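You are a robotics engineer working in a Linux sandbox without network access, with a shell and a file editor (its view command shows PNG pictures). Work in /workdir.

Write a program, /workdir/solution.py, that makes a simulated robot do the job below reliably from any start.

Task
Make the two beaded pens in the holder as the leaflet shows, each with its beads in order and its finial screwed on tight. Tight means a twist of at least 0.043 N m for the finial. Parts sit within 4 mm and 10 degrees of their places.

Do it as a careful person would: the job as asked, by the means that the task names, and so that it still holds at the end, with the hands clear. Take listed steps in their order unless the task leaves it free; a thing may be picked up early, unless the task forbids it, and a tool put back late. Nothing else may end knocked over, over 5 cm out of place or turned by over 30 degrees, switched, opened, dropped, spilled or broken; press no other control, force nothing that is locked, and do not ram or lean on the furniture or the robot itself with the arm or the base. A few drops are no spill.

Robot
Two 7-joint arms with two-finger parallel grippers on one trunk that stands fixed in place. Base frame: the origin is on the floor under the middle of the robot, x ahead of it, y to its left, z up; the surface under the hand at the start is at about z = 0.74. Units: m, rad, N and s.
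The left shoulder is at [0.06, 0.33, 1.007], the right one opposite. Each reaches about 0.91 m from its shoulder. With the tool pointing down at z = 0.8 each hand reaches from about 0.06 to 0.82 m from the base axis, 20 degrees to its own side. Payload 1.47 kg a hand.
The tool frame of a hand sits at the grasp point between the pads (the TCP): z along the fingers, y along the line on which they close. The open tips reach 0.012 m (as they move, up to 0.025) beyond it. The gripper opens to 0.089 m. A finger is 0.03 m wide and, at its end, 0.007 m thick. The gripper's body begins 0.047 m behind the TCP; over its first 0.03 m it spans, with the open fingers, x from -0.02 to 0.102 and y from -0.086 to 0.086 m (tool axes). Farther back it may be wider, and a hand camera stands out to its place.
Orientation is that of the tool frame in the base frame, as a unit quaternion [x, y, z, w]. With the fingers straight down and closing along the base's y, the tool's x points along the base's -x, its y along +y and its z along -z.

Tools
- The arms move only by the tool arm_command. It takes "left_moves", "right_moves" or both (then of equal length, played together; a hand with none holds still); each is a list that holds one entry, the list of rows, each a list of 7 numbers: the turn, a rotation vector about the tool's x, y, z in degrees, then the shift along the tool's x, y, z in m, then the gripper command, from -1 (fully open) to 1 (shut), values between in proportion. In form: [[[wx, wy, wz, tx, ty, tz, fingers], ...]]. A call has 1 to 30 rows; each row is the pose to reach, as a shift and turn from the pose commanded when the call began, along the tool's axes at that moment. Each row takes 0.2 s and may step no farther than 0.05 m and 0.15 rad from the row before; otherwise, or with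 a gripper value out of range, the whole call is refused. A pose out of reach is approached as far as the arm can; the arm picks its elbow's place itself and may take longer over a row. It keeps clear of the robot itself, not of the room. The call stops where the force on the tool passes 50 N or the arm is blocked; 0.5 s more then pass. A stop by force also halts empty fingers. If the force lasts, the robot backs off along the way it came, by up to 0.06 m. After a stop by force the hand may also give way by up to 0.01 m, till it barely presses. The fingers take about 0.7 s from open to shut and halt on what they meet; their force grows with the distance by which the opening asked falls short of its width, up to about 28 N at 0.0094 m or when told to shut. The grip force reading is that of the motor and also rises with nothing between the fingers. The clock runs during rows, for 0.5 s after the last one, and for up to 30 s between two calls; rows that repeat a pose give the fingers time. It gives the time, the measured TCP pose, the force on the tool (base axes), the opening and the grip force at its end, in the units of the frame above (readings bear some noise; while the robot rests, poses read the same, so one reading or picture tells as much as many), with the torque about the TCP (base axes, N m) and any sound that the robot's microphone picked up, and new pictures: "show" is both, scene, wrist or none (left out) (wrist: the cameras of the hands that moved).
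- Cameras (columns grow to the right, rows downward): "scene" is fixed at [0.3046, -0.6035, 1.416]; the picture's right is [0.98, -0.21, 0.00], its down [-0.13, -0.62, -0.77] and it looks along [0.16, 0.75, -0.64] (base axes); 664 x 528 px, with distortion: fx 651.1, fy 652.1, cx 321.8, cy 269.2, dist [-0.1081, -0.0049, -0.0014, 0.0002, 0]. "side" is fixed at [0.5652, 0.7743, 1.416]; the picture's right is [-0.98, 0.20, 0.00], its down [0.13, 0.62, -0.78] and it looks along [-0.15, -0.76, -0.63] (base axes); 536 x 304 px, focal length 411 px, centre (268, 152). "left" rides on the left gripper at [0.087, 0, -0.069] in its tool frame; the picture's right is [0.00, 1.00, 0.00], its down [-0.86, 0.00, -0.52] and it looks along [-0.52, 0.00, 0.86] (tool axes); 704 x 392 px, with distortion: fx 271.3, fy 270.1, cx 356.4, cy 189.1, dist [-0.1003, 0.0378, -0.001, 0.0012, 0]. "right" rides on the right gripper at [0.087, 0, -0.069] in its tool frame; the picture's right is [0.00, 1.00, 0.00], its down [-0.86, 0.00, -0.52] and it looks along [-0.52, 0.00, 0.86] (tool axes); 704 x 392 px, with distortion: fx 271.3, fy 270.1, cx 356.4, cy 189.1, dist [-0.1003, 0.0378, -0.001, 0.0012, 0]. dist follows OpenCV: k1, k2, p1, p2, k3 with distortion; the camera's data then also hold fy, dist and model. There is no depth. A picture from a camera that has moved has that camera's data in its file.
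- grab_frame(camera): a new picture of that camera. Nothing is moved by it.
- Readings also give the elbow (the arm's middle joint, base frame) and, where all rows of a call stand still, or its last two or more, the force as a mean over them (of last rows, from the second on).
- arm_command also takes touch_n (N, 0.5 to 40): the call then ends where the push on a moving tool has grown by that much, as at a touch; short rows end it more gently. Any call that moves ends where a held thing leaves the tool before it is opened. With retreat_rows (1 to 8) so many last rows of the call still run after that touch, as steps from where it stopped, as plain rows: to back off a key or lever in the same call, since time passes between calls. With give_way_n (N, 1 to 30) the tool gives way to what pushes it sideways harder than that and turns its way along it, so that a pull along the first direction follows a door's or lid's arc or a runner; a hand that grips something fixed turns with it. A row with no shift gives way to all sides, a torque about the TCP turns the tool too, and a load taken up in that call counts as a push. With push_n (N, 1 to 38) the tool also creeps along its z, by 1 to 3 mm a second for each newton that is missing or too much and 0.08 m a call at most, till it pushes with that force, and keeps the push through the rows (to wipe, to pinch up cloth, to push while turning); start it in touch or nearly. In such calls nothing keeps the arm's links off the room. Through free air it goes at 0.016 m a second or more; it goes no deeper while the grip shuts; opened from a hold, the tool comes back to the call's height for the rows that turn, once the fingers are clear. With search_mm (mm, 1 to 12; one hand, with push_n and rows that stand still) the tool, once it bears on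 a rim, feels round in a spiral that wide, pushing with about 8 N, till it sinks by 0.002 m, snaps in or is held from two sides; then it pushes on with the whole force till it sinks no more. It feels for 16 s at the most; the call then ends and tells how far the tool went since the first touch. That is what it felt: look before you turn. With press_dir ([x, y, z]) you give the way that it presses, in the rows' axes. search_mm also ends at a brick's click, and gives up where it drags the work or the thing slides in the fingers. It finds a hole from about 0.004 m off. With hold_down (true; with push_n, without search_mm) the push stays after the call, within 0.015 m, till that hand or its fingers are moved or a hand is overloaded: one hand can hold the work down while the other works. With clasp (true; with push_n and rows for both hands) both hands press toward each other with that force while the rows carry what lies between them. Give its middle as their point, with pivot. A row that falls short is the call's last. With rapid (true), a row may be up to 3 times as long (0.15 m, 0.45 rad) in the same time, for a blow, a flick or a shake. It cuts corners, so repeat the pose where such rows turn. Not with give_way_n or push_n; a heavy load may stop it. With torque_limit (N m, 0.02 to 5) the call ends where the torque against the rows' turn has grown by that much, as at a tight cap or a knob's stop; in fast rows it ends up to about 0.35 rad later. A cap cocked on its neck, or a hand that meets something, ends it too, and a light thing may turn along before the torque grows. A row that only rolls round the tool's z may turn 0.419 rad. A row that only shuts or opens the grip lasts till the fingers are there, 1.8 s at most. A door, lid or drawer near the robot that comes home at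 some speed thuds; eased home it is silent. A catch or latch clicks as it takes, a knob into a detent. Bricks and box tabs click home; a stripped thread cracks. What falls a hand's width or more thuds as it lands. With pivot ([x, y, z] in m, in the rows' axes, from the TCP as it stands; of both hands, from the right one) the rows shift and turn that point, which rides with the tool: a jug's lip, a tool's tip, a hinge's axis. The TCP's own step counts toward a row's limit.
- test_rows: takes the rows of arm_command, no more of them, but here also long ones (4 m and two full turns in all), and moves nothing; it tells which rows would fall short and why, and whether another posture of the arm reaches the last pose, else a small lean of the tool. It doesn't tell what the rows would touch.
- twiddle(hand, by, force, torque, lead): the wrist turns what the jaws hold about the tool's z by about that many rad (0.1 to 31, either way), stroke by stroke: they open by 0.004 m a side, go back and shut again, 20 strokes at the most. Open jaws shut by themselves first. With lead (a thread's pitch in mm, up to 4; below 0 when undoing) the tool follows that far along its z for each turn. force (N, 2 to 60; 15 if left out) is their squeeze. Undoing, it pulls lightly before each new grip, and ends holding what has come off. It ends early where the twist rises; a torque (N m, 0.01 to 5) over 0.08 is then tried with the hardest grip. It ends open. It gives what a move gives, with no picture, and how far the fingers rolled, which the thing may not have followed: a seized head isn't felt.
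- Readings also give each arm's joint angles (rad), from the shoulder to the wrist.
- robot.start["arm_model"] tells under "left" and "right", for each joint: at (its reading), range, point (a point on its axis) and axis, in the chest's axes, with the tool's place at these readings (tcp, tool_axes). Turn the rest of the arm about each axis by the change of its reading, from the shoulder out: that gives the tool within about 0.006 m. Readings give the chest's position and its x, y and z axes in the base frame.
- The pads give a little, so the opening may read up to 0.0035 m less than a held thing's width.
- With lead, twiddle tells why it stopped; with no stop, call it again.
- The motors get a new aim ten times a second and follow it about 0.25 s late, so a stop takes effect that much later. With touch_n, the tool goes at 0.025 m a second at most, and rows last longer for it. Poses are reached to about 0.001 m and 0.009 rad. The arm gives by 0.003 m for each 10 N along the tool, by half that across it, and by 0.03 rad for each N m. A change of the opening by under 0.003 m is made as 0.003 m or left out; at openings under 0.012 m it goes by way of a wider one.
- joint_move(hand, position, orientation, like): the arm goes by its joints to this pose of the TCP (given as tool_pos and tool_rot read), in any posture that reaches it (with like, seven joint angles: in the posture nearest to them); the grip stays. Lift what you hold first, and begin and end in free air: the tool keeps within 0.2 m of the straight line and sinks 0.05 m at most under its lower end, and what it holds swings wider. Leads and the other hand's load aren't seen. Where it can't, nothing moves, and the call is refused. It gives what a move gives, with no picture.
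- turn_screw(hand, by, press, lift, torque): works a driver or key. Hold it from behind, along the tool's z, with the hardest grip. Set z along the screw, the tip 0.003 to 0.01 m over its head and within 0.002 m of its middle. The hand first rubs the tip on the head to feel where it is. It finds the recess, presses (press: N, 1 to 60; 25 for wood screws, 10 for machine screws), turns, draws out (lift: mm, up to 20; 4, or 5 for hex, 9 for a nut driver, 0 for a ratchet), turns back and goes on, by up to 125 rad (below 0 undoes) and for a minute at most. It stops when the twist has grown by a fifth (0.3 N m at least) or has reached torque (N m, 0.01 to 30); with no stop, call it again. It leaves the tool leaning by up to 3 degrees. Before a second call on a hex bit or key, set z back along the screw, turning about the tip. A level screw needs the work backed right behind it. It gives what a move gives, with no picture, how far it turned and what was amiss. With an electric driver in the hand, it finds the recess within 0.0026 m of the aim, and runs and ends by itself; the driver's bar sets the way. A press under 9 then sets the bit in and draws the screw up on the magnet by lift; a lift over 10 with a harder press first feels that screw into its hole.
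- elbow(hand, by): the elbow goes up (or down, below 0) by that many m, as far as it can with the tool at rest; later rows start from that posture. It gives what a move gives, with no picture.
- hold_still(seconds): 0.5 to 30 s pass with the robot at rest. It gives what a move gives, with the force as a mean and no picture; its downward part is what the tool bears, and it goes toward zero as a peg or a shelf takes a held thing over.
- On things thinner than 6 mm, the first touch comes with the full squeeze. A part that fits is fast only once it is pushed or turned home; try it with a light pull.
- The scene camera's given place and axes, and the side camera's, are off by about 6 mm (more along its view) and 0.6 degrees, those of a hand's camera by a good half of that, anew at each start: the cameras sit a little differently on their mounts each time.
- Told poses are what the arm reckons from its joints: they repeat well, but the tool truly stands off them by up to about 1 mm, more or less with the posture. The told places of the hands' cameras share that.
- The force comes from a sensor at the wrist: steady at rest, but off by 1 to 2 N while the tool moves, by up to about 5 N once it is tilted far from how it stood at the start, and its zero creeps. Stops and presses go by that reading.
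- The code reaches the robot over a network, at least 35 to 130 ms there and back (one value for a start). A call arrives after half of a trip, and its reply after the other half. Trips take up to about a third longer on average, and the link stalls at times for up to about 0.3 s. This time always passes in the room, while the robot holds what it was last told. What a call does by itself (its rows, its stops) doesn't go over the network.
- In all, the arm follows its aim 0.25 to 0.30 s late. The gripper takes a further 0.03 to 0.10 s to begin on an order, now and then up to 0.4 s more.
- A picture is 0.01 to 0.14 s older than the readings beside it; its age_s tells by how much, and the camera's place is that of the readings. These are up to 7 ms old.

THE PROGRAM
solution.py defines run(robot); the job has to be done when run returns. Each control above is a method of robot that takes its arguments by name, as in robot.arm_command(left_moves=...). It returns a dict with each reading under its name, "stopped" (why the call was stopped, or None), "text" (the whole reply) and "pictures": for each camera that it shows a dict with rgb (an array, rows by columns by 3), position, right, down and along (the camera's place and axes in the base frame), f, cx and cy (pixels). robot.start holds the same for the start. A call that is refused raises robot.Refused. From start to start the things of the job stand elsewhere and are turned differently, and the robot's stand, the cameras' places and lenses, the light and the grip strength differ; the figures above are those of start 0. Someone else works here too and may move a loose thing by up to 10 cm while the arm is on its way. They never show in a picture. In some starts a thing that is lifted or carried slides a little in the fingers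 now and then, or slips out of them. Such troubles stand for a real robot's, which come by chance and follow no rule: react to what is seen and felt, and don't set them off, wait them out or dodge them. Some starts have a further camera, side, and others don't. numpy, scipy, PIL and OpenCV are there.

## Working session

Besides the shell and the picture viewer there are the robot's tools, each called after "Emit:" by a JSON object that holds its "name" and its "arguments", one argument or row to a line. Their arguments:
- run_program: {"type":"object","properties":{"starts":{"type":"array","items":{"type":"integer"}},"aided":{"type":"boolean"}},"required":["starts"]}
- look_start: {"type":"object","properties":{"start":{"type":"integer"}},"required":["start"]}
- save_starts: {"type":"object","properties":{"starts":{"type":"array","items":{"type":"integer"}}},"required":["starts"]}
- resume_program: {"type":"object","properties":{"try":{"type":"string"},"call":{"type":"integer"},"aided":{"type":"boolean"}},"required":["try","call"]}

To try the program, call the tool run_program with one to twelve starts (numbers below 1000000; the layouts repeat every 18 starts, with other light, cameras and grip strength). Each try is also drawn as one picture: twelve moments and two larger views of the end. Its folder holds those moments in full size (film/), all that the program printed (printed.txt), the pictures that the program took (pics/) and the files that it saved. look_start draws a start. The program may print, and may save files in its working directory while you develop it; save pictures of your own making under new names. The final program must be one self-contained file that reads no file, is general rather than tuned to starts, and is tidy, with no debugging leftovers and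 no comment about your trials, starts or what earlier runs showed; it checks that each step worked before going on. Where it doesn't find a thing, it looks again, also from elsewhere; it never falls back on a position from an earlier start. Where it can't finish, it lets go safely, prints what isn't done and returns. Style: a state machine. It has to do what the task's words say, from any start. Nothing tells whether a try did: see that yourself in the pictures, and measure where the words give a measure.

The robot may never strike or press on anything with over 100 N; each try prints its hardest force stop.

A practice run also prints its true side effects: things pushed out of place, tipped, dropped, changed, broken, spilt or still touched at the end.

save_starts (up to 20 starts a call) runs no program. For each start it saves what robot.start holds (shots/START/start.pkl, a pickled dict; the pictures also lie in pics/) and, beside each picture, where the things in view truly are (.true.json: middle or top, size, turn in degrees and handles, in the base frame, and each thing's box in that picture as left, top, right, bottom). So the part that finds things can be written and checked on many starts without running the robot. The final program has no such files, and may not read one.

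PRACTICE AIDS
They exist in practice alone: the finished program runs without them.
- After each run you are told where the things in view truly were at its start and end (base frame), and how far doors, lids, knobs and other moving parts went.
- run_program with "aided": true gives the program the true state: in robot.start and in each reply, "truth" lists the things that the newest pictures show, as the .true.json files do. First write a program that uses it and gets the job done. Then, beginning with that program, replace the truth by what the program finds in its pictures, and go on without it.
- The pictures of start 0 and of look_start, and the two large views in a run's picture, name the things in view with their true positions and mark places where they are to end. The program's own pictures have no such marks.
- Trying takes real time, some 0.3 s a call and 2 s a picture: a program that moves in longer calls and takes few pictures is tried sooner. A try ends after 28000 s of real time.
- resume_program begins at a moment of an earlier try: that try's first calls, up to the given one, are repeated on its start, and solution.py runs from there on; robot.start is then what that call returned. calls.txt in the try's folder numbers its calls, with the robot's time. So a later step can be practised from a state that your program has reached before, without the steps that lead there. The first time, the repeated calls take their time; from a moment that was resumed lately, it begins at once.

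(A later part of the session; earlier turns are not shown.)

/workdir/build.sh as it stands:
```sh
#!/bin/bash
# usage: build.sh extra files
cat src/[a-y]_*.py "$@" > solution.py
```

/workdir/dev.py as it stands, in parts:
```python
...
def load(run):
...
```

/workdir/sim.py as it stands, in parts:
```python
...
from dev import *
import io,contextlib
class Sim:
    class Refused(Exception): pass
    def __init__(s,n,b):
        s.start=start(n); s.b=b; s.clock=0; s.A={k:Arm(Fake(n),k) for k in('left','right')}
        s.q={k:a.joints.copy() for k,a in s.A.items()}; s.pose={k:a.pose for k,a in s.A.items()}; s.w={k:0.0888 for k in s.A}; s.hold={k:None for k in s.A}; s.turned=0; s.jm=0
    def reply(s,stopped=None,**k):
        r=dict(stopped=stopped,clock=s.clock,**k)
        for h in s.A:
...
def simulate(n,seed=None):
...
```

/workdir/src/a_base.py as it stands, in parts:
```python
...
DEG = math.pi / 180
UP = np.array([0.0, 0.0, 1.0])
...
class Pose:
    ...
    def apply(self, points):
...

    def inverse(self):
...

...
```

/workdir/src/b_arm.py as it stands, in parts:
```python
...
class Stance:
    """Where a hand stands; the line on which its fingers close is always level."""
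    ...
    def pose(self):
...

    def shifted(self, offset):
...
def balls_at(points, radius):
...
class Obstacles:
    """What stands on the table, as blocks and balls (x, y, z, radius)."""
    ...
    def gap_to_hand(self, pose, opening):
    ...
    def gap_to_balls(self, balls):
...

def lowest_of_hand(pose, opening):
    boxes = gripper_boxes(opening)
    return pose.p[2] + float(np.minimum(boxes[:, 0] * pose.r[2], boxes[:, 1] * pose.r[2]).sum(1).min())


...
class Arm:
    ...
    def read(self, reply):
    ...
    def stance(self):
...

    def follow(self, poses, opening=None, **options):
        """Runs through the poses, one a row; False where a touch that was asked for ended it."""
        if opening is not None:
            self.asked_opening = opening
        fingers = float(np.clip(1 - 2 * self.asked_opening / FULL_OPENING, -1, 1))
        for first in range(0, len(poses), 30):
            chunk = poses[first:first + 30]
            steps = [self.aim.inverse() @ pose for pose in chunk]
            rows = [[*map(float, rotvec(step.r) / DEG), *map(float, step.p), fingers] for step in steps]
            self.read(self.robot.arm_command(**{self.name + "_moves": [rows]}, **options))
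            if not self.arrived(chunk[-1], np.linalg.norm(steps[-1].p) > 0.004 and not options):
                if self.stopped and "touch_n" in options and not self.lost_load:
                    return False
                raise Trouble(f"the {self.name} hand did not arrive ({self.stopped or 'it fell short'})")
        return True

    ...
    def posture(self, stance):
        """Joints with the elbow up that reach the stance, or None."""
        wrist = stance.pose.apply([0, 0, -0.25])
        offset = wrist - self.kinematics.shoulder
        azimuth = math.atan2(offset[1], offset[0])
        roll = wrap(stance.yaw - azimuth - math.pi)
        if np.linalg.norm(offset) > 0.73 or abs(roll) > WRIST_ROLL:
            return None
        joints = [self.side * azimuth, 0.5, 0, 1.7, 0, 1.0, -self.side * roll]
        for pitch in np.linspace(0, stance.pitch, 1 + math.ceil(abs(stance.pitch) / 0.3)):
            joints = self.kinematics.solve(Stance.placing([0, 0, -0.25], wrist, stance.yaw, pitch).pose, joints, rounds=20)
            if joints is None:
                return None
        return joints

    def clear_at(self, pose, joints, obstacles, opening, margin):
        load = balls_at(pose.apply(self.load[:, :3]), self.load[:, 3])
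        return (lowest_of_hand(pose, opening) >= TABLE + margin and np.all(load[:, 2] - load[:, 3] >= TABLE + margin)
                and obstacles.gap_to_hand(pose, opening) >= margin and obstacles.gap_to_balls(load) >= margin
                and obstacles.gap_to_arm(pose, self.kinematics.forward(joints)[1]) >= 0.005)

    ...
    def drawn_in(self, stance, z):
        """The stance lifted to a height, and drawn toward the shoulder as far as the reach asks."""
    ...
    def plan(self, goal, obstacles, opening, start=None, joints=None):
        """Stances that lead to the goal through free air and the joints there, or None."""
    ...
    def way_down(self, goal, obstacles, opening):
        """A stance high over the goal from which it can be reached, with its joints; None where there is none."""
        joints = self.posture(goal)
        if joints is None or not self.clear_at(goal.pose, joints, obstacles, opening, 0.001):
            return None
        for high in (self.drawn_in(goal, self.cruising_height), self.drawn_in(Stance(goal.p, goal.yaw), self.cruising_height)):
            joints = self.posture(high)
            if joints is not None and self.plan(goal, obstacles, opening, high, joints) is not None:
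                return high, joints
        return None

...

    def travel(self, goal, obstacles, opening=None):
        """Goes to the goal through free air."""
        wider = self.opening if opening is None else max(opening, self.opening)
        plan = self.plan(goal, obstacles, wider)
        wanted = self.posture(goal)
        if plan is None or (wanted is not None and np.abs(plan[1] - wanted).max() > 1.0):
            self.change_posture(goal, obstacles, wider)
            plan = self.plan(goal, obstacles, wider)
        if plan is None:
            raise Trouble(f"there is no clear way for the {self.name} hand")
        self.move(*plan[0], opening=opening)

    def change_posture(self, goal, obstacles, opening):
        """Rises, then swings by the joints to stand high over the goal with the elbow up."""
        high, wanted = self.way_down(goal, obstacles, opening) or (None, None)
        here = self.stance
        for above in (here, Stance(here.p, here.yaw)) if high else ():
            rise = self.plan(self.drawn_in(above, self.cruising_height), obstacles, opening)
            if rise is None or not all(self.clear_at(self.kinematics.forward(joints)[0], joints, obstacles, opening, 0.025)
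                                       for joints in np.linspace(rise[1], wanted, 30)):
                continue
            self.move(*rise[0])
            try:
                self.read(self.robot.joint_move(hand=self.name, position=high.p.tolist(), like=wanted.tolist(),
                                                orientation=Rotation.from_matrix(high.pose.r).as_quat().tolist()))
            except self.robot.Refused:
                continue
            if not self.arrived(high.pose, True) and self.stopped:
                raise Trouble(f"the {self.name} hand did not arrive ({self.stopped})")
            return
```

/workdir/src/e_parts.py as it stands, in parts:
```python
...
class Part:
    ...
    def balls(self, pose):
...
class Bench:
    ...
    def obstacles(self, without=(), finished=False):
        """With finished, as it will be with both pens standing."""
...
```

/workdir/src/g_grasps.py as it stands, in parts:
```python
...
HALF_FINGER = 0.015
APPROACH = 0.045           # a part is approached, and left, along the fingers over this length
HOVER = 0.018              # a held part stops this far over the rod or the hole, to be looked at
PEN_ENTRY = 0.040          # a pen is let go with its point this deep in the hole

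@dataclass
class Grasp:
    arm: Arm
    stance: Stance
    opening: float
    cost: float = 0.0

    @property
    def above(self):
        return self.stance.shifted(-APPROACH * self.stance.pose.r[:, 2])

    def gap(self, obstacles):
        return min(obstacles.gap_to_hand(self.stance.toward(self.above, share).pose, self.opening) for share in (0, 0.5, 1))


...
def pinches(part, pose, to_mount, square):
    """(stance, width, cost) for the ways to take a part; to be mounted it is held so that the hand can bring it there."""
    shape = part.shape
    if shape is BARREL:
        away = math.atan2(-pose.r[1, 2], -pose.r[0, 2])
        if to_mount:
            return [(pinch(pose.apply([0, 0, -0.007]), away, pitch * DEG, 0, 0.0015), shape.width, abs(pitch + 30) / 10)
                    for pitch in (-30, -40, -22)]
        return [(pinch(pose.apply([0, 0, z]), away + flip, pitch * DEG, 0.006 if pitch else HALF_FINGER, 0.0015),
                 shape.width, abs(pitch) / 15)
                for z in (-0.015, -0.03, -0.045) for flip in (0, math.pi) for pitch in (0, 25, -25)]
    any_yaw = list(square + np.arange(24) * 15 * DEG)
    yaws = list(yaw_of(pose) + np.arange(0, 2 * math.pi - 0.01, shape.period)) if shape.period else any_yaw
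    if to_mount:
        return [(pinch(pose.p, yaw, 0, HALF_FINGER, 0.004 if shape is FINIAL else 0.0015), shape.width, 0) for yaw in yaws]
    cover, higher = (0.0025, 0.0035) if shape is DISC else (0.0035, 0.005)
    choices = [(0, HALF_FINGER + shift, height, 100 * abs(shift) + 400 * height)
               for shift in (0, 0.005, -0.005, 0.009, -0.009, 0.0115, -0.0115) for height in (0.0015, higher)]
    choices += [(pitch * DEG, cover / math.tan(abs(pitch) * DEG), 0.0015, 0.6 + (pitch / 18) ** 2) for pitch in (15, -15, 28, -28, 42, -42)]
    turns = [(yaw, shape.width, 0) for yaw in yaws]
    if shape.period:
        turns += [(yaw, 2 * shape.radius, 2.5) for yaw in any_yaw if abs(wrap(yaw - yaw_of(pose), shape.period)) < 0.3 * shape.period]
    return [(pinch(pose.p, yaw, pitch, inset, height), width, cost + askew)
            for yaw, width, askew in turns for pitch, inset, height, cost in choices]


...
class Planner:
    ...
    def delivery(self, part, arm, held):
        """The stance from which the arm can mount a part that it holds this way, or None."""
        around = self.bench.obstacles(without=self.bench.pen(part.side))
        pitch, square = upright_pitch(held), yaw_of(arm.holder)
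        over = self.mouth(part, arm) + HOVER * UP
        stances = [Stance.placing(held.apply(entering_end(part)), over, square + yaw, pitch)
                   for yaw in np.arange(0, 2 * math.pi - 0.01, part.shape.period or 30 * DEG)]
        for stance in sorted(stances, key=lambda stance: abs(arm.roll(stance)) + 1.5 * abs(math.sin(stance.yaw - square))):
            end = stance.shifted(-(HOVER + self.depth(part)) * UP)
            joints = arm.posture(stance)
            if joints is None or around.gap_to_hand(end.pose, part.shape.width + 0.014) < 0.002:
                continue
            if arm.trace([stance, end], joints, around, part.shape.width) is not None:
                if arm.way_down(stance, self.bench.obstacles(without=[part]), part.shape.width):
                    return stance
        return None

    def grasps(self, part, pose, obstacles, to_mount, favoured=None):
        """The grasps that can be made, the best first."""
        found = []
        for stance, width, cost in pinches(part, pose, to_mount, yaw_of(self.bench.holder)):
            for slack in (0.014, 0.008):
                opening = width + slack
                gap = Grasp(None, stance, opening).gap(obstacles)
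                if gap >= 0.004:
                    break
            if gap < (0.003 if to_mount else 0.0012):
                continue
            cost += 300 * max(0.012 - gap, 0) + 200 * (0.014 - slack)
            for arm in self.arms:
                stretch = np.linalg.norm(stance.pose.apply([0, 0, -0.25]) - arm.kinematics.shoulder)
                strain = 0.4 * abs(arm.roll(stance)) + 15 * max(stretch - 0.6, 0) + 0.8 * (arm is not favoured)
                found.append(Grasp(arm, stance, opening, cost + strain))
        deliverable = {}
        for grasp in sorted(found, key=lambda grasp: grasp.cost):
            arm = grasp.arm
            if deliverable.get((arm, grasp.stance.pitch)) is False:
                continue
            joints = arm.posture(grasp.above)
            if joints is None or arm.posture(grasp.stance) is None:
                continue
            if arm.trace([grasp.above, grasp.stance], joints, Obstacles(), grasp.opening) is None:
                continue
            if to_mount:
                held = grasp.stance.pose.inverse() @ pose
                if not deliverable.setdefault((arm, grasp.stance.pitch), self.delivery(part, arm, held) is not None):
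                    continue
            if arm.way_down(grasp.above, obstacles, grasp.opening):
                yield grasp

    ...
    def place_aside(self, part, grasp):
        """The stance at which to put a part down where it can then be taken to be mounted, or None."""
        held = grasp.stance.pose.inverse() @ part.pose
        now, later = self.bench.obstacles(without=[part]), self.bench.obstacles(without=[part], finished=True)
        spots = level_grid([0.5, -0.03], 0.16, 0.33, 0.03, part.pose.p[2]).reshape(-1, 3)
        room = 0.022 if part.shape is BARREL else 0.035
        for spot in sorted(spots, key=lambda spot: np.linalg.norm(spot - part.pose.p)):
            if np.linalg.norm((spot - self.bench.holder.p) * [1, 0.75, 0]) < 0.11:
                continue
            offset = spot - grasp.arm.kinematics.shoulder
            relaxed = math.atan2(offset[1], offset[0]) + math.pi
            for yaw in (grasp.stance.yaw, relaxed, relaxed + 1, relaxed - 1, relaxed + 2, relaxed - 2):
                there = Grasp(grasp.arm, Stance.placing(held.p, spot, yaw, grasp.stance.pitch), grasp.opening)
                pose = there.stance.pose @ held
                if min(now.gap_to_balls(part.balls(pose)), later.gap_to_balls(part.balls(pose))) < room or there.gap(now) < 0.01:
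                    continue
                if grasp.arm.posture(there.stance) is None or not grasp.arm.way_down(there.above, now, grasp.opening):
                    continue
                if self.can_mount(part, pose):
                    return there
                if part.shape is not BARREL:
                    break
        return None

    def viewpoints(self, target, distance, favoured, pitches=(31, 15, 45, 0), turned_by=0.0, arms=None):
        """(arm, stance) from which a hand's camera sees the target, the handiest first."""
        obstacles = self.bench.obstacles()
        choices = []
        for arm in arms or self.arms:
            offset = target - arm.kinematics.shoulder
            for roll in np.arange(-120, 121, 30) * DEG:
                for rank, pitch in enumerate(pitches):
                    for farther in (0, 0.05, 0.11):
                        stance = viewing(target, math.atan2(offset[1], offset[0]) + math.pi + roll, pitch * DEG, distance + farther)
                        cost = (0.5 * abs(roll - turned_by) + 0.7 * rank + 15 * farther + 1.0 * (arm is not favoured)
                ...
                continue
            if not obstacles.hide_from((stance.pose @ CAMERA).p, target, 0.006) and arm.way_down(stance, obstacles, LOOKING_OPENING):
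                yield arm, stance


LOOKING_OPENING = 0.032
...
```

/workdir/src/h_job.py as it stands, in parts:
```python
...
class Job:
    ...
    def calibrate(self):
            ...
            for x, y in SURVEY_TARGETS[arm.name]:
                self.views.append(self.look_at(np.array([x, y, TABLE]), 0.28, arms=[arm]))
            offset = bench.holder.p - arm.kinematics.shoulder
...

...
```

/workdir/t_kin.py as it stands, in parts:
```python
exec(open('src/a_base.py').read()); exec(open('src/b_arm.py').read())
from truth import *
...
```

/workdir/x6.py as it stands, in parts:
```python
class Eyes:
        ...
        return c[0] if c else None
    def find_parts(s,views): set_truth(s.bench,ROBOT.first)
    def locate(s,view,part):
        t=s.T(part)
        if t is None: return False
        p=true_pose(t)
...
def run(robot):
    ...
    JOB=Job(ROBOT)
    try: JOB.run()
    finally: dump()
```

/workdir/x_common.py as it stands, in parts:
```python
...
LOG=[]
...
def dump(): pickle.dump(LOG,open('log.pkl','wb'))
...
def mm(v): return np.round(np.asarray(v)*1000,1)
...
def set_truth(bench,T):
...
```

```bash
cd /workdir && python - <<'E'
import re
s=open('src/b_arm.py').read()
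s=s.replace('''def lowest_of_hand(''','''@dataclass
class Bulk:
    """How wide a hand is open, and what it carries, as balls in its tool frame."""
    opening: float
    load: np.ndarray = field(default_factory=lambda: np.zeros((0, 4)))

    @property
    def cruising_height(self):
        return 1.06 if len(self.load) > 1 else 1.0


def lowest_of_hand(''')
head,tail=s.split("    def clear_at(self")
tail=tail.replace("obstacles, opening, margin)","obstacles, bulk, margin)").replace("load = balls_at(pose.apply(self.load[:, :3]), self.load[:, 3])","load = balls_at(pose.apply(bulk.load[:, :3]), bulk.load[:, 3])")
tail=tail.replace("lowest_of_hand(pose, opening)","lowest_of_hand(pose, bulk.opening)").replace("gap_to_hand(pose, opening)","gap_to_hand(pose, bulk.opening)")
tail=tail.replace('''    @property
    def cruising_height(self):
        return 1.06 if len(self.load) > 3 else 1.0

''','').replace("self.cruising_height","bulk.cruising_height")
tail=tail.replace("obstacles, opening=None)","obstacles, OPEN=None)").replace("obstacles, opening","obstacles, bulk").replace("OPEN=None","opening=None")
tail=tail.replace("wider = self.opening if opening is None else max(opening, self.opening)","bulk = Bulk(max(opening or 0, self.opening), self.load)").replace("obstacles, wider","obstacles, bulk")
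s=head+"    def clear_at(self"+tail
open('src/b_arm.py','w').write(s)
s=open('src/g_grasps.py').read()
s=s.replace("around, part.shape.width) is","around, Bulk(part.shape.width)) is").replace("without=[part]), part.shape.width):","without=[part]), Bulk(part.shape.width, part.balls(held))):")
s=s.replace("Obstacles(), grasp.opening)","Obstacles(), Bulk(grasp.opening))").replace("if arm.way_down(grasp.above, obstacles, grasp.opening):","if arm.way_down(grasp.above, obstacles, Bulk(grasp.opening, part.balls(held))):")
s=s.replace("""            if to_mount:
                held = grasp.stance.pose.inverse() @ pose
                if not deliverable.setdefault((arm, grasp.stance.pitch), self.delivery(part, arm, held) is not None):
                    continue
""","""            held = grasp.stance.pose.inverse() @ pose
            if to_mount and not deliverable.setdefault((arm, grasp.stance.pitch), self.delivery(part, arm, held) is not None):
                continue
""")
s=s.replace("way_down(there.above, now, grasp.opening)","way_down(there.above, now, Bulk(grasp.opening, part.balls(held)))").replace("way_down(stance, obstacles, LOOKING_OPENING)","way_down(stance, obstacles, Bulk(LOOKING_OPENING))")
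open('src/g_grasps.py','w').write(s)
s=open('src/h_job.py').read()
s=s.replace("way_down(stance, obstacles, LOOKING_OPENING)","way_down(stance, obstacles, Bulk(LOOKING_OPENING))")
open('src/h_job.py','w').write(s)
E
python sim.py 0 1 2 3 4 5 6 7 8 > tmp/o1 2>&1 & python sim.py 9 10 11 12 13 14 15 16 17 > tmp/o2 2>&1; wait; cat tmp/o1 tmp/o2
```

```text
0 | clock 418 cpu 6 jm 10
1 | clock 430 cpu 7 jm 8
2 | clock 390 cpu 4 jm 8
3 | clock 432 cpu 6 jm 8
4 | clock 430 cpu 6 jm 10 | pick, green cube (right pen): there is no clear way for the right hand
5 | clock 426 cpu 7 jm 9
6 | clock 416 cpu 7 jm 12
7 | clock 413 cpu 6 jm 11
8 | clock 449 cpu 8 jm 9 | pick, teal barrel (right pen): there is no clear way for the right hand
9 | clock 438 cpu 6 jm 12
10 | clock 48 cpu 0 jm 3 | calibrate, at the start: no hand can get a view | Traceback (most recent call last): |   File "/workdir/sim.py", line 60, in simulate |     try: j.run()
11 | clock 48 cpu 0 jm 3 | calibrate, at the start: no hand can get a view | Traceback (most recent call last): |   File "/workdir/sim.py", line 60, in simulate |     try: j.run()
12 | clock 444 cpu 7 jm 11 | pick, purple hexagon (right pen): there is no clear way for the left hand
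13 | clock 443 cpu 6 jm 10
14 | clock 425 cpu 5 jm 10
15 | clock 434 cpu 6 jm 14 | pick, purple hexagon (right pen): there is no clear way for the right hand
16 | clock 436 cpu 8 jm 12
17 | clock 14 cpu 0 jm 1 | calibrate, at the start: no hand can get a view | Traceback (most recent call last): |   File "/workdir/sim.py", line 60, in simulate |     try: j.run()
```

```bash
cd /workdir && sed -i 's/self.look_at(np.array(\[x, y, TABLE\]), 0.28, arms=\[arm\])/self.look_at(np.array([x, y, TABLE + 0.07]), 0.21, arms=[arm])/' src/h_job.py && cat > t6.py <<'E'
from sim import *
import sim
old=Arm.travel
def tr(self,goal,ob,opening=None):
    try: old(self,goal,ob,opening)
    except Trouble:
        b=Bulk(max(opening or 0,self.opening),self.load); h=self.stance
        wd=self.way_down(goal,ob,b)
        sys.stderr.write(f'{self.name} here {mm(h.p)} {h.yaw/DEG:.0f} {h.pitch/DEG:.0f} q {np.round(self.joints,2)} goal {mm(goal.p)} {goal.yaw/DEG:.0f} {goal.pitch/DEG:.0f} post {np.round(self.posture(goal),2)} wd {wd and np.round(wd[1],2)} gap {ob.gap_to_hand(goal.pose,b.opening):.4f} {b.opening}\n')
        raise
Arm.travel=tr
for n in (4,8,12,15): simulate(n)
E
python t6.py 2>&1 | cut -c1-260
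```

```text
right here [425.5 -37.7 841.4] -141 31 q [ 0.4   0.08  0.08  2.58 -1.02 -0.11  0.85] goal [474.    1.  811.5] -80 0 post [ 0.67  0.4  -0.    1.99  0.    0.75 -1.07] wd [ 0.67  0.18 -0.    1.73 -0.    1.24 -1.07] gap 0.0302 0.032
left here [540.8 247.5 841.9] 170 31 q [ 0.57  0.13 -0.24  2.53  0.9  -0.07 -0.74] goal [602.  237.  811.5] 160 0 post [ 0.17  0.46 -0.    1.9  -0.    0.78 -0.18] wd [ 0.17  0.25 -0.    1.63 -0.    1.26 -0.18] gap 0.0327 0.032
right here [280.6  81.3 841.9] -118 31 q [ 0.97  0.05 -0.    2.66 -0.5  -0.12  0.4 ] goal [310.  136.  811.5] 235 0 post [ 1.08  0.4  -0.    1.99 -0.    0.75  0.12] wd [ 1.08  0.18 -0.    1.73 -0.    1.23  0.12] gap 0.0327 0.032
4 | clock 429 cpu 7 jm 10 | pick, green cube (right pen): there is no clear way for the right hand
8 | clock 440 cpu 8 jm 7
12 | clock 443 cpu 7 jm 11 | pick, purple hexagon (right pen): there is no clear way for the left hand
15 | clock 434 cpu 6 jm 14 | pick, purple hexagon (right pen): there is no clear way for the right hand
```

```bash
cd /workdir && python - <<'E'
s=open('src/b_arm.py').read()
old=s[s.index("        for above in (here, Stance(here.p, here.yaw)) if high"):s.index("            if rise is None or not all")]
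new='''        rises = [self.drawn_in(here, bulk.cruising_height), self.drawn_in(Stance(here.p, here.yaw), bulk.cruising_height),
                 here.shifted(0.1 * UP), here.shifted(0.05 * UP), here]
        for above in rises if high else ():
            rise = self.plan(above, obstacles, bulk)
'''
s=s.replace(old,new)
s=s.replace("""            if joints is None:
                return None
        return joints

    def clear_at""","""            if joints is None:
                return None
        return joints if joints[5] > 0.28 else None

    def clear_at""")
s=s.replace('"""Joints with the elbow up that reach the stance, or None."""','"""Joints that reach the stance with the elbow up and the wrist well bent, or None."""')
open('src/b_arm.py','w').write(s)
E
python sim.py 0 1 2 3 4 5 6 7 8 > tmp/o1 2>&1 & python sim.py 9 10 11 12 13 14 15 16 17 > tmp/o2 2>&1; wait; cat tmp/o1 tmp/o2
```

```text
0 | clock 420 cpu 5 jm 10
1 | clock 442 cpu 7 jm 10
2 | clock 401 cpu 5 jm 11
3 | clock 452 cpu 6 jm 12
4 | clock 429 cpu 5 jm 10
5 | clock 437 cpu 6 jm 10
6 | clock 423 cpu 6 jm 12
7 | clock 403 cpu 5 jm 7
8 | clock 456 cpu 6 jm 11
9 | clock 455 cpu 6 jm 11
10 | clock 315 cpu 16 jm 7 | pick, teal disc (right pen): there is no way to take it | pick, teal disc (right pen): there is no way to take it | pick, teal disc (right pen): there is no way to take it | pick, teal disc (right pen): there is no way to take it
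11 | clock 446 cpu 8 jm 7
12 | clock 435 cpu 6 jm 8
13 | clock 458 cpu 6 jm 10
14 | clock 434 cpu 5 jm 13
15 | clock 432 cpu 5 jm 13
16 | clock 436 cpu 7 jm 10
17 | clock 457 cpu 6 jm 11
```

```bash
cd /workdir && python - <<'E'
s=open('src/g_grasps.py').read()
s=s.replace("APPROACH = 0.045           # a part is approached, and left, along the fingers over this length\n","")
s=s.replace("    cost: float = 0.0\n","    cost: float = 0.0\n    approach: float = 0.045    # the part is approached, and left, along the fingers over this length\n")
s=s.replace("-APPROACH * self.stance","-self.approach * self.stance")
s=s.replace("        found = []\n","        found = []\n        approach = 0.07 if obstacles.gap_to_balls(part.balls(pose.shifted(0.04 * UP))) < 0.008 else 0.045\n")
s=s.replace("gap = Grasp(None, stance, opening).gap(obstacles)","gap = Grasp(None, stance, opening, cost, approach).gap(obstacles)")
s=s.replace("Grasp(arm, stance, opening, cost + strain)","Grasp(arm, stance, opening, cost + strain, approach)")
open('src/g_grasps.py','w').write(s)
E
python sim.py 10 5; ./build.sh x_common.py x6.py
```

```text
10 | clock 422 cpu 6 jm 8
5 | clock 437 cpu 5 jm 10
```

Emit:
{"name": "run_program", "arguments": {
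  "starts": [1,5],
  "aided": true
}}

```text
start 1: the program ran to its end; ended at 861 s after 341 calls; force stops 0; side effects: none; picture: runs/017_start1/film.png
truly, at the start (base frame, m): pink pen barrel middle [0.584, 0.16, 0.745], turned -63.0 degrees; red round bead middle [0.694, -0.146, 0.747], turned -58.0 degrees; white disc bead middle [0.38, -0.005, 0.744], turned -42.0 degrees; orange hexagon bead middle [0.633, 0.052, 0.747], turned 42.0 degrees; pink disc bead middle [0.583, -0.167, 0.744], turned -121.0 degrees; yellow cube bead middle [0.476, -0.147, 0.747], turned 3.0 degrees; teal pen barrel middle [0.513, -0.246, 0.745], turned 109.0 degrees; green cube bead middle [0.469, 0.215, 0.747], turned -150.0 degrees; black disc bead middle [0.661, -0.057, 0.744], turned 127.0 degrees; blue round bead middle [0.681, 0.231, 0.747], turned 119.0 degrees; teal disc bead middle [0.617, -0.239, 0.744], turned -74.0 degrees; purple hexagon bead middle [0.464, 0.095, 0.747], turned 153.0 degrees; finial middle [0.517, 0.081, 0.748], turned -89.0 degrees; finial middle [0.585, -0.074, 0.748], turned -83.0 degrees
truly, at the end (base frame, m): pink pen barrel middle [0.525, -0.01, 0.82], turned -4.0 degrees; red round bead middle [0.525, -0.01, 0.835], turned 132.0 degrees; white disc bead middle [0.525, -0.01, 0.846], turned -93.0 degrees; orange hexagon bead middle [0.524, -0.01, 0.857], turned 86.0 degrees; pink disc bead middle [0.524, -0.01, 0.869], turned -128.0 degrees; yellow cube bead middle [0.525, -0.01, 0.88], turned 42.0 degrees; teal pen barrel middle [0.525, -0.09, 0.82], turned -2.0 degrees; green cube bead middle [0.526, -0.09, 0.835], turned -138.0 degrees; black disc bead middle [0.526, -0.089, 0.846], turned 82.0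 degrees; blue round bead middle [0.525, -0.089, 0.857], turned 101.0 degrees; teal disc bead middle [0.525, -0.089, 0.868], turned -92.0 degrees; purple hexagon bead middle [0.525, -0.089, 0.879], turned 88.0 degrees; finial middle [0.525, -0.01, 0.895], turned -154.0 degrees; finial middle [0.525, -0.089, 0.895], turned -100.0 degrees
left holder [525.1 -50.2 739.9] -0.11 [ 2.4  2.1 -2.6  0.6 -0.9  5.2] 1.0 5
   [joint_move] [-0.52 -0.62  0.    2.41  0.    1.35 -1.92]
   [joint_move] [ 0.1  -0.03 -0.01  2.14 -0.54  0.66  1.04]
   [joint_move] [ 0.64 -0.   -0.    1.95 -0.    1.2  -0.94]
right holder [523.8 -49.4 739.9] 0.36 [ -1.7  -2.3   2.8  -2.6   7.  -10.6] 1.0 5
   [joint_move] [ 0.45 -0.22 -0.    2.17 -0.    1.18 -0.38]
   [joint_move] [ 0.64 -0.17  0.15  2.27 -1.35  0.66  1.78]
   [joint_move] [ 0.64 -0.17  0.15  2.27 -1.35  0.66  1.78]
SLID teal barrel (right pen) [-1.5  0.8  0.8] 1 206.1
   [joint_move] [0.6  0.3  0.   1.56 0.   1.28 0.6 ]
   [joint_move] [-0.52 -0.62  0.    2.41  0.    1.35 -1.92]
SLID purple hexagon (right pen) [0.7 0.9 1.9] 1 461.3
finial True [ 0.   0.8 -1.3] [-0.1  0.4  0.6]
rolled 14.0 [-0.7  0.5 -1.4] -1.44 None
rolled 28.0 [-1.1  0.3 -4.2] -1.43 None
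rolled 38.0 [-1.   1.7 -4.4] 0.11 the twist at the wrist rose to the torque asked for
final 0.14 the twist at the wrist rose to the torque asked for
finial True [ 0.4  0.2 -1. ] [0.3 0.5 0.4]
rolled 14.0 [-0.8  0.5 -0.4] -1.44 None
rolled 28.0 [-0.5  1.1 -4.3] -1.44 None
rolled 37.9 [-0.9  1.2 -4.9] 0.01 the twist at the wrist rose to the torque asked for
final 0.035 the twist at the wrist rose to the torque asked for
Both pens are made.

start 5: the program ran to its end; ended at 842 s after 320 calls; force stops 0; side effects: none; picture: runs/017_start5/film.png
truly, at the start (base frame, m): pink pen barrel middle [0.522, 0.252, 0.745], turned -86.0 degrees; red round bead middle [0.621, 0.246, 0.747], turned 6.0 degrees; white disc bead middle [0.558, 0.083, 0.744], turned 96.0 degrees; orange hexagon bead middle [0.448, 0.047, 0.747], turned 120.0 degrees; pink disc bead middle [0.569, -0.155, 0.744], turned 77.0 degrees; yellow cube bead middle [0.643, -0.225, 0.747], turned 115.0 degrees; teal pen barrel middle [0.504, -0.198, 0.745], turned 88.0 degrees; green cube bead middle [0.687, -0.001, 0.747], turned 146.0 degrees; black disc bead middle [0.423, -0.01, 0.744], turned -20.0 degrees; blue round bead middle [0.662, 0.374, 0.747], turned 127.0 degrees; teal disc bead middle [0.425, -0.129, 0.744], turned -83.0 degrees; purple hexagon bead middle [0.598, -0.057, 0.747], turned -32.0 degrees; finial middle [0.617, 0.382, 0.748], turned -94.0 degrees; finial middle [0.604, 0.203, 0.748], turned 129.0 degrees
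truly, at the end (base frame, m): pink pen barrel middle [0.525, 0.09, 0.82], turned -4.0 degrees; red round bead middle [0.524, 0.09, 0.835], turned 15.0 degrees; white disc bead middle [0.524, 0.09, 0.846], turned 159.0 degrees; orange hexagon bead middle [0.525, 0.089, 0.857], turned -92.0 degrees; pink disc bead middle [0.525, 0.09, 0.869], turned 57.0 degrees; yellow cube bead middle [0.525, 0.09, 0.88], turned 133.0 degrees; teal pen barrel middle [0.525, 0.01, 0.82], turned -4.0 degrees; green cube bead middle [0.525, 0.009, 0.835], turned 42.0 degrees; black disc bead middle [0.525, 0.01, 0.846], turned 18.0 degrees; teal disc bead middle [0.525, 0.01, 0.868], turned -41.0 degrees; purple hexagon bead middle [0.525, 0.01, 0.879], turned -32.0 degrees; finial middle [0.525, 0.09, 0.895], turned -98.0 degrees; finial middle [0.525, 0.01, 0.895], turned 140.0 degrees
   [joint_move] [-0.03 -0.08 -0.02  2.2   0.55  0.66 -1.05]
left holder [525.2  50.  739.7] -0.13 [-1.9  1.8  0.6  0.8  1.   2. ] 0.99 5
   [joint_move] [-0.52 -0.62 -0.    2.41 -0.    1.35 -1.92]
   [joint_move] [ 0.1  -0.03 -0.01  2.14 -0.54  0.66  1.04]
   [joint_move] [ 0.65  0.2  -0.    1.74 -0.03  1.02  0.14]
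right holder [524.7  49.  740.2] 0.09 [-0.5  0.4 -2.6 -0.6  4.8  7.9] 0.98 5
   [joint_move] [ 0.16 -0.38  0.39  2.46 -1.29  0.38  1.68]
   [joint_move] [ 0.63  0.22  0.1   1.84  0.47  0.69 -0.96]
   [joint_move] [ 0.74 -0.12  0.1   2.22 -1.35  0.71  1.8 ]
   [joint_move] [-0.52 -0.62 -0.    2.41 -0.    1.35 -1.92]
   [joint_move] [ 0.68 -0.37 -0.1   2.47  0.5   0.67 -1.04]
   [joint_move] [ 0.55 -0.44 -0.11  2.53  0.48  0.68 -1.03]
   [joint_move] [-0.52 -0.62 -0.    2.41 -0.    1.35 -1.92]
finial True [ 0.8  0.5 -1.3] [ 0.6 -0.1  0.1]
rolled 14.0 [ 1.   0.4 -0.7] -1.43 None
rolled 28.0 [-0.3  0.1 -2.2] -1.43 None
rolled 37.2 [ 1.2  0.9 -3.7] -2.9 the twist at the wrist rose to the torque asked for
final 0.506 the twist at the wrist rose to the torque asked for
finial True [ 0.2 -0.4 -0.9] [ 1.  -0.5  0.3]
rolled 14.0 [ 0.5  0.2 -0.6] -1.44 None
rolled 28.0 [-0.1  0.2 -3.1] -1.3 None
rolled 38.5 [ 1.6  0.5 -3.9] -1.39 the twist at the wrist rose to the torque asked for
final 0.017 the twist at the wrist rose to the torque asked for
Both pens are made.
```

```bash
cd /workdir && python - <<'E'
s=open('x6.py').read()
s=s.replace("    def find_parts(s,views): set_truth(s.bench,ROBOT.first)","""    def find_parts(s,views):
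        T={}
        for t in ROBOT.first+[t for l in LOG for t in l['truth']]: T[t['name'] if t['name']!='finial' else tuple(np.round(np.array(t['centre'][:2])*200))]=t
        set_truth(s.bench,list(T.values()))""")
s=s.replace("""    try: JOB.run()
    finally: dump()""","""    import io,contextlib
    o=io.StringIO()
    try:
        with contextlib.redirect_stdout(o): JOB.run()
    finally:
        dump(); open('out.txt','w').write(o.getvalue())
        print(' | '.join(l[:110] for l in o.getvalue().split('\\n') if l and not l.startswith(('rolled','final','finial True','   [joint','left holder','right holder')))[:900])""")
open('x6.py','w').write(s)
E
./build.sh x_common.py x6.py
```

```text
(no output)
```

Emit:
{"name": "run_program", "arguments": {
  "starts": [7,6,10,11,16,8,2,3],
  "aided": true
}}

```text
start 7: the program ran to its end; ended at 786 s after 311 calls; force stops 0; side effects: none; picture: runs/018_start7/film.png
truly, at the start (base frame, m): pink pen barrel middle [0.543, 0.245, 0.745], turned -123.0 degrees; red round bead middle [0.628, 0.203, 0.747], turned -139.0 degrees; white disc bead middle [0.659, 0.051, 0.744], turned 22.0 degrees; orange hexagon bead middle [0.388, 0.038, 0.747], turned -76.0 degrees; pink disc bead middle [0.625, 0.005, 0.744], turned 38.0 degrees; yellow cube bead middle [0.482, -0.22, 0.747], turned -110.0 degrees; teal pen barrel middle [0.589, -0.08, 0.745], turned 88.0 degrees; green cube bead middle [0.513, 0.144, 0.747], turned -139.0 degrees; black disc bead middle [0.447, 0.158, 0.744], turned -9.0 degrees; blue round bead middle [0.595, 0.072, 0.747], turned -27.0 degrees; teal disc bead middle [0.427, -0.161, 0.744], turned 119.0 degrees; purple hexagon bead middle [0.697, 0.334, 0.747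], turned 52.0 degrees; finial middle [0.466, -0.017, 0.748], turned 175.0 degrees; finial middle [0.563, -0.303, 0.748], turned -151.0 degrees
truly, at the end (base frame, m): pink pen barrel middle [0.525, 0.04, 0.82], turned -4.0 degrees; white disc bead middle [0.525, 0.04, 0.846], turned 62.0 degrees; orange hexagon bead middle [0.524, 0.04, 0.857], turned -34.0 degrees; pink disc bead middle [0.525, 0.04, 0.869], turned 61.0 degrees; yellow cube bead middle [0.525, 0.04, 0.88], turned -137.0 degrees; teal pen barrel middle [0.525, -0.04, 0.82], turned -4.0 degrees; green cube bead middle [0.525, -0.039, 0.835], turned 132.0 degrees; black disc bead middle [0.525, -0.039, 0.846], turned 14.0 degrees; blue round bead middle [0.525, -0.039, 0.857], turned -22.0 degrees; teal disc bead middle [0.525, -0.039, 0.868], turned 174.0 degrees; purple hexagon bead middle [0.525, -0.039, 0.879], turned 26.0 degrees; finial middle [0.525, 0.04, 0.895], turned 126.0 degrees; finial middle [0.525, -0.04, 0.895], turned -155.0 degrees
Both pens are made.

start 6: the program ran to its end; ended at 810 s after 327 calls; force stops 0; side effects: none; picture: runs/018_start6/film.png
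truly, at the start (base frame, m): pink pen barrel middle [0.488, 0.082, 0.745], turned -97.0 degrees; red round bead middle [0.484, -0.043, 0.747], turned -14.0 degrees; white disc bead middle [0.499, -0.401, 0.744], turned 1.0 degrees; orange hexagon bead middle [0.316, 0.008, 0.747], turned -75.0 degrees; pink disc bead middle [0.394, -0.379, 0.744], turned 138.0 degrees; yellow cube bead middle [0.701, -0.171, 0.747], turned 168.0 degrees; teal pen barrel middle [0.606, -0.247, 0.745], turned 114.0 degrees; green cube bead middle [0.666, 0.04, 0.747], turned 50.0 degrees; black disc bead middle [0.392, -0.203, 0.744], turned 140.0 degrees; blue round bead middle [0.596, -0.045, 0.747], turned -57.0 degrees; teal disc bead middle [0.478, -0.444, 0.744], turned -16.0 degrees; purple hexagon bead middle [0.465, 0.21, 0.747], turned 66.0 degrees; finial middle [0.718, 0.017, 0.748], turned -1.0 degrees; finial middle [0.587, -0.148, 0.748], turned -83.0 degrees
truly, at the end (base frame, m): pink pen barrel middle [0.525, -0.11, 0.82], turned -3.0 degrees; red round bead middle [0.525, -0.11, 0.835], turned -2.0 degrees; white disc bead middle [0.525, -0.11, 0.846], turned 13.0 degrees; orange hexagon bead middle [0.525, -0.11, 0.857], turned -154.0 degrees; pink disc bead middle [0.525, -0.11, 0.869], turned 151.0 degrees; yellow cube bead middle [0.525, -0.11, 0.88], turned 42.0 degrees; teal pen barrel middle [0.525, -0.19, 0.82], turned -2.0 degrees; green cube bead middle [0.526, -0.189, 0.835], turned 43.0 degrees; blue round bead middle [0.526, -0.189, 0.857], turned -92.0 degrees; teal disc bead middle [0.526, -0.189, 0.868], turned -5.0 degrees; purple hexagon bead middle [0.526, -0.189, 0.879], turned 26.0 degrees; finial middle [0.525, -0.11, 0.895], turned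 -34.0 degrees; finial middle [0.526, -0.189, 0.895], turned -103.0 degrees
Both pens are made.

start 10: the program ran to its end; ended at 799 s after 321 calls; force stops 0; side effects: none; picture: runs/018_start10/film.png
truly, at the start (base frame, m): pink pen barrel middle [0.619, 0.124, 0.745], turned -62.0 degrees; red round bead middle [0.707, -0.181, 0.747], turned -80.0 degrees; white disc bead middle [0.637, -0.35, 0.744], turned 81.0 degrees; orange hexagon bead middle [0.419, 0.063, 0.747], turned -18.0 degrees; pink disc bead middle [0.659, -0.224, 0.744], turned 180.0 degrees; yellow cube bead middle [0.547, -0.183, 0.747], turned -71.0 degrees; teal pen barrel middle [0.445, -0.249, 0.745], turned 118.0 degrees; green cube bead middle [0.726, -0.083, 0.747], turned 113.0 degrees; black disc bead middle [0.507, 0.017, 0.744], turned -78.0 degrees; blue round bead middle [0.776, -0.269, 0.747], turned -102.0 degrees; teal disc bead middle [0.603, -0.18, 0.744], turned 108.0 degrees; purple hexagon bead middle [0.584, 0.004, 0.747], turned -148.0 degrees; finial middle [0.535, -0.08, 0.748], turned 8.0 degrees; finial middle [0.709, -0.145, 0.748], turned -137.0 degrees
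truly, at the end (base frame, m): pink pen barrel middle [0.625, -0.06, 0.82], turned -93.0 degrees; red round bead middle [0.625, -0.059, 0.835], turned -20.0 degrees; white disc bead middle [0.625, -0.059, 0.846], turned 97.0 degrees; orange hexagon bead middle [0.625, -0.059, 0.857], turned -94.0 degrees; pink disc bead middle [0.625, -0.06, 0.869], turned -156.0 degrees; yellow cube bead middle [0.625, -0.06, 0.88], turned -138.0 degrees; teal pen barrel middle [0.625, -0.14, 0.82], turned 87.0 degrees; green cube bead middle [0.624, -0.14, 0.835], turned 131.0 degrees; black disc bead middle [0.624, -0.141, 0.846], turned -128.0 degrees; blue round bead middle [0.625, -0.14, 0.857], turned -104.0 degrees; teal disc bead middle [0.625, -0.14, 0.868], turned 87.0 degrees; purple hexagon bead middle [0.625, -0.14, 0.879], turned 146.0 degrees; finial middle [0.625, -0.06, 0.895], turned -40.0 degrees; finial middle [0.625, -0.14, 0.895], turned -96.0 degrees
Both pens are made.

start 11: the program ran to its end; ended at 833 s after 361 calls; force stops 0; side effects: none; picture: runs/018_start11/film.png
truly, at the start (base frame, m): pink pen barrel middle [0.578, 0.047, 0.745], turned -58.0 degrees; red round bead middle [0.444, 0.086, 0.747], turned -144.0 degrees; white disc bead middle [0.709, -0.405, 0.744], turned 176.0 degrees; orange hexagon bead middle [0.604, 0.207, 0.747], turned 158.0 degrees; pink disc bead middle [0.549, -0.058, 0.744], turned 138.0 degrees; yellow cube bead middle [0.749, -0.204, 0.747], turned -14.0 degrees; teal pen barrel middle [0.638, -0.314, 0.745], turned 121.0 degrees; green cube bead middle [0.715, 0.048, 0.747], turned 76.0 degrees; black disc bead middle [0.56, -0.166, 0.744], turned 68.0 degrees; blue round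 bead middle [0.658, 0.017, 0.747], turned -35.0 degrees; teal disc bead middle [0.782, -0.342, 0.744], turned -113.0 degrees; purple hexagon bead middle [0.495, -0.145, 0.747], turned 80.0 degrees; finial middle [0.571, -0.112, 0.748], turned 90.0 degrees; finial middle [0.539, -0.212, 0.748], turned 158.0 degrees; leaflet middle [0.932, -0.196, 0.873], turned -97.0 degrees
truly, at the end (base frame, m): pink pen barrel middle [0.625, -0.11, 0.82], turned 87.0 degrees; red round bead middle [0.625, -0.11, 0.835], turned 167.0 degrees; white disc bead middle [0.625, -0.11, 0.846], turned 171.0 degrees; orange hexagon bead middle [0.625, -0.11, 0.857], turned 86.0 degrees; pink disc bead middle [0.625, -0.11, 0.869], turned 122.0 degrees; yellow cube bead middle [0.626, -0.11, 0.88], turned -48.0 degrees; teal pen barrel middle [0.625, -0.19, 0.82], turned 86.0 degrees; green cube bead middle [0.625, -0.19, 0.835], turned 39.0 degrees; black disc bead middle [0.625, -0.19, 0.846], turned 46.0 degrees; blue round bead middle [0.625, -0.19, 0.857], turned -71.0 degrees; teal disc bead middle [0.625, -0.19, 0.868], turned -124.0 degrees; purple hexagon bead middle [0.625, -0.19, 0.879], turned 22.0 degrees; finial middle [0.625, -0.109, 0.895], turned 58.0 degrees; finial middle [0.625, -0.19, 0.895], turned -175.0 degrees
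Both pens are made.

start 16: the program ran to its end; ended at 828 s after 348 calls; force stops 0; side effects: none; picture: runs/018_start16/film.png
truly, at the start (base frame, m): pink pen barrel middle [0.472, 0.104, 0.745], turned -73.0 degrees; red round bead middle [0.474, 0.002, 0.747], turned 102.0 degrees; white disc bead middle [0.401, -0.159, 0.744], turned -51.0 degrees; orange hexagon bead middle [0.588, 0.04, 0.747], turned 69.0 degrees; pink disc bead middle [0.525, -0.282, 0.744], turned 99.0 degrees; yellow cube bead middle [0.414, -0.242, 0.747], turned 140.0 degrees; teal pen barrel middle [0.531, -0.387, 0.745], turned 85.0 degrees; green cube bead middle [0.593, -0.075, 0.747], turned 5.0 degrees; black disc bead middle [0.459, -0.188, 0.744], turned 67.0 degrees; blue round bead middle [0.652, -0.147, 0.747], turned -12.0 degrees; teal disc bead middle [0.682, -0.073, 0.744], turned -39.0 degrees; purple hexagon bead middle [0.685, 0.186, 0.747], turned -112.0 degrees; finial middle [0.383, -0.027, 0.748], turned 118.0 degrees; finial middle [0.602, -0.356, 0.748], turned -144.0 degrees; leaflet middle [0.834, -0.107, 0.873], turned -84.0 degrees
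truly, at the end (base frame, m): pink pen barrel middle [0.525, -0.11, 0.82], turned -4.0 degrees; red round bead middle [0.525, -0.11, 0.835], turned 53.0 degrees; white disc bead middle [0.525, -0.11, 0.846], turned -92.0 degrees; orange hexagon bead middle [0.526, -0.11, 0.857], turned 27.0 degrees; pink disc bead middle [0.525, -0.11, 0.869], turned 51.0 degrees; yellow cube bead middle [0.525, -0.11, 0.88], turned 42.0 degrees; teal pen barrel middle [0.525, -0.19, 0.82], turned -4.0 degrees; green cube bead middle [0.525, -0.189, 0.835], turned -49.0 degrees; black disc bead middle [0.525, -0.19, 0.846], turned 63.0 degrees; blue round bead middle [0.525, -0.19, 0.857], turned -28.0 degrees; teal disc bead middle [0.525, -0.19, 0.868], turned -101.0 degrees; purple hexagon bead middle [0.525, -0.19, 0.879], turned -152.0 degrees; finial middle [0.525, -0.11, 0.895], turned 70.0 degrees; finial middle [0.525, -0.19, 0.895], turned -147.0 degrees
   [arm_command stopped: stopped in row 4 (right hand): the arm was blocked (arm near the robot's body); the c | locate, green cube (right pen): the right hand did not arrive (stopped in row 4 (right hand): the arm was bloc | FOUND [0.611, -0.03, 0.747] 0 5.0 | Both pens are made.

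start 8: the program ran to its end; ended at 881 s after 361 calls; force stops 0; side effects: none; picture: runs/018_start8/film.png
truly, at the start (base frame, m): pink pen barrel middle [0.44, 0.202, 0.745], turned -84.0 degrees; red round bead middle [0.643, 0.212, 0.747], turned -40.0 degrees; white disc bead middle [0.725, 0.006, 0.744], turned 36.0 degrees; orange hexagon bead middle [0.523, 0.087, 0.747], turned -44.0 degrees; pink disc bead middle [0.639, 0.164, 0.744], turned 142.0 degrees; yellow cube bead middle [0.403, 0.014, 0.747], turned -26.0 degrees; teal pen barrel middle [0.569, -0.222, 0.745], turned 109.0 degrees; green cube bead middle [0.593, 0.133, 0.747], turned -110.0 degrees; black disc bead middle [0.608, -0.03, 0.744], turned 41.0 degrees; blue round bead middle [0.646, -0.102, 0.747], turned 167.0 degrees; teal disc bead middle [0.486, -0.089, 0.744], turned 66.0 degrees; purple hexagon bead middle [0.685, 0.225, 0.747], turned -13.0 degrees; finial middle [0.723, 0.148, 0.748], turned 27.0 degrees; finial middle [0.462, -0.188, 0.748], turned 20.0 degrees
truly, at the end (base frame, m): pink pen barrel middle [0.575, 0.04, 0.82], turned -3.0 degrees; red round bead middle [0.575, 0.039, 0.835], turned -46.0 degrees; white disc bead middle [0.575, 0.039, 0.846], turned -154.0 degrees; orange hexagon bead middle [0.575, 0.039, 0.857], turned -34.0 degrees; pink disc bead middle [0.575, 0.04, 0.869], turned 157.0 degrees; yellow cube bead middle [0.575, 0.04, 0.88], turned 42.0 degrees; teal pen barrel middle [0.575, -0.04, 0.82], turned -3.0 degrees; green cube bead middle [0.576, -0.04, 0.835], turned -49.0 degrees; black disc bead middle [0.575, -0.04, 0.846], turned 41.0 degrees; blue round bead middle [0.576, -0.04, 0.857], turned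 151.0 degrees; teal disc bead middle [0.575, -0.04, 0.868], turned 89.0 degrees; purple hexagon bead middle [0.576, -0.04, 0.879], turned -34.0 degrees; finial middle [0.575, 0.04, 0.895], turned 55.0 degrees; finial middle [0.575, -0.04, 0.895], turned 3.0 degrees
   [arm_command stopped: stopped in row 7 (right hand): the held thing left the tool; the commanded pose is no | align, white disc (left pen): the right hand did not arrive (stopped in row 7 (right hand): the held thing lef | FOUND [0.661, -0.212, 0.744] 0 -134.0 | Both pens are made.

start 2: the program ran to its end; ended at 792 s after 302 calls; force stops 0; side effects: none; picture: runs/018_start2/film.png
truly, at the start (base frame, m): pink pen barrel middle [0.47, 0.107, 0.745], turned -93.0 degrees; red round bead middle [0.613, -0.146, 0.747], turned 24.0 degrees; white disc bead middle [0.525, 0.023, 0.744], turned -54.0 degrees; orange hexagon bead middle [0.529, 0.116, 0.747], turned -71.0 degrees; pink disc bead middle [0.462, -0.348, 0.744], turned 7.0 degrees; yellow cube bead middle [0.343, -0.048, 0.747], turned -28.0 degrees; teal pen barrel middle [0.598, -0.309, 0.745], turned 52.0 degrees; green cube bead middle [0.549, 0.163, 0.747], turned -121.0 degrees; black disc bead middle [0.652, -0.022, 0.744], turned 44.0 degrees; blue round bead middle [0.372, -0.194, 0.747], turned 32.0 degrees; teal disc bead middle [0.432, -0.145, 0.744], turned 119.0 degrees; purple hexagon bead middle [0.415, 0.013, 0.747], turned -104.0 degrees; finial middle [0.61, -0.216, 0.748], turned 126.0 degrees; finial middle [0.468, -0.021, 0.748], turned -140.0 degrees
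truly, at the end (base frame, m): pink pen barrel middle [0.525, -0.06, 0.82], turned -4.0 degrees; red round bead middle [0.525, -0.06, 0.835], turned -11.0 degrees; white disc bead middle [0.526, -0.06, 0.846], turned -148.0 degrees; orange hexagon bead middle [0.525, -0.06, 0.857], turned -94.0 degrees; pink disc bead middle [0.525, -0.06, 0.869], turned 5.0 degrees; yellow cube bead middle [0.525, -0.061, 0.88], turned -48.0 degrees; teal pen barrel middle [0.525, -0.14, 0.82], turned 88.0 degrees; green cube bead middle [0.526, -0.139, 0.835], turned -137.0 degrees; black disc bead middle [0.526, -0.139, 0.846], turned -19.0 degrees; blue round bead middle [0.525, -0.139, 0.857], turned 2.0 degrees; teal disc bead middle [0.525, -0.139, 0.868], turned 146.0 degrees; purple hexagon bead middle [0.525, -0.139, 0.879], turned -151.0 degrees; finial middle [0.526, -0.139, 0.895], turned 110.0 degrees; finial middle [0.525, -0.06, 0.895], turned -144.0 degrees
SLID green cube (right pen) [-1.8  1.3 -0.3] 0 192.3 | Both pens are made.

start 3: the program ran to its end; ended at 811 s after 316 calls; force stops 0; side effects: none; picture: runs/018_start3/film.png
truly, at the start (base frame, m): pink pen barrel middle [0.456, 0.124, 0.745], turned -93.0 degrees; red round bead middle [0.324, 0.049, 0.747], turned 179.0 degrees; white disc bead middle [0.398, -0.052, 0.744], turned -55.0 degrees; orange hexagon bead middle [0.614, 0.026, 0.747], turned 42.0 degrees; pink disc bead middle [0.571, -0.115, 0.744], turned -102.0 degrees; yellow cube bead middle [0.587, -0.207, 0.747], turned 26.0 degrees; teal pen barrel middle [0.42, -0.197, 0.745], turned 120.0 degrees; green cube bead middle [0.626, -0.047, 0.747], turned 126.0 degrees; black disc bead middle [0.573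, 0.098, 0.744], turned 71.0 degrees; blue round bead middle [0.69, 0.015, 0.747], turned 122.0 degrees; teal disc bead middle [0.693, -0.036, 0.744], turned 15.0 degrees; purple hexagon bead middle [0.452, -0.041, 0.747], turned 76.0 degrees; finial middle [0.622, -0.092, 0.748], turned -101.0 degrees; finial middle [0.565, 0.047, 0.748], turned 99.0 degrees
truly, at the end (base frame, m): pink pen barrel middle [0.525, -0.01, 0.82], turned -3.0 degrees; red round bead middle [0.524, -0.01, 0.835], turned 119.0 degrees; white disc bead middle [0.524, -0.01, 0.846], turned -16.0 degrees; orange hexagon bead middle [0.524, -0.01, 0.857], turned 26.0 degrees; pink disc bead middle [0.525, -0.01, 0.869], turned -124.0 degrees; yellow cube bead middle [0.524, -0.01, 0.88], turned 41.0 degrees; teal pen barrel middle [0.525, -0.09, 0.82], turned -4.0 degrees; green cube bead middle [0.524, -0.089, 0.835], turned 131.0 degrees; black disc bead middle [0.525, -0.089, 0.846], turned 95.0 degrees; blue round bead middle [0.525, -0.089, 0.857], turned -76.0 degrees; teal disc bead middle [0.525, -0.089, 0.868], turned -154.0 degrees; purple hexagon bead middle [0.525, -0.089, 0.879], turned -92.0 degrees; finial middle [0.525, -0.09, 0.895], turned -134.0 degrees; finial middle [0.525, -0.01, 0.895], turned -173.0 degrees
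SLID pink barrel (left pen) [ 2.7 -0.7  1.7] 1 122.8 | Both pens are made.
```

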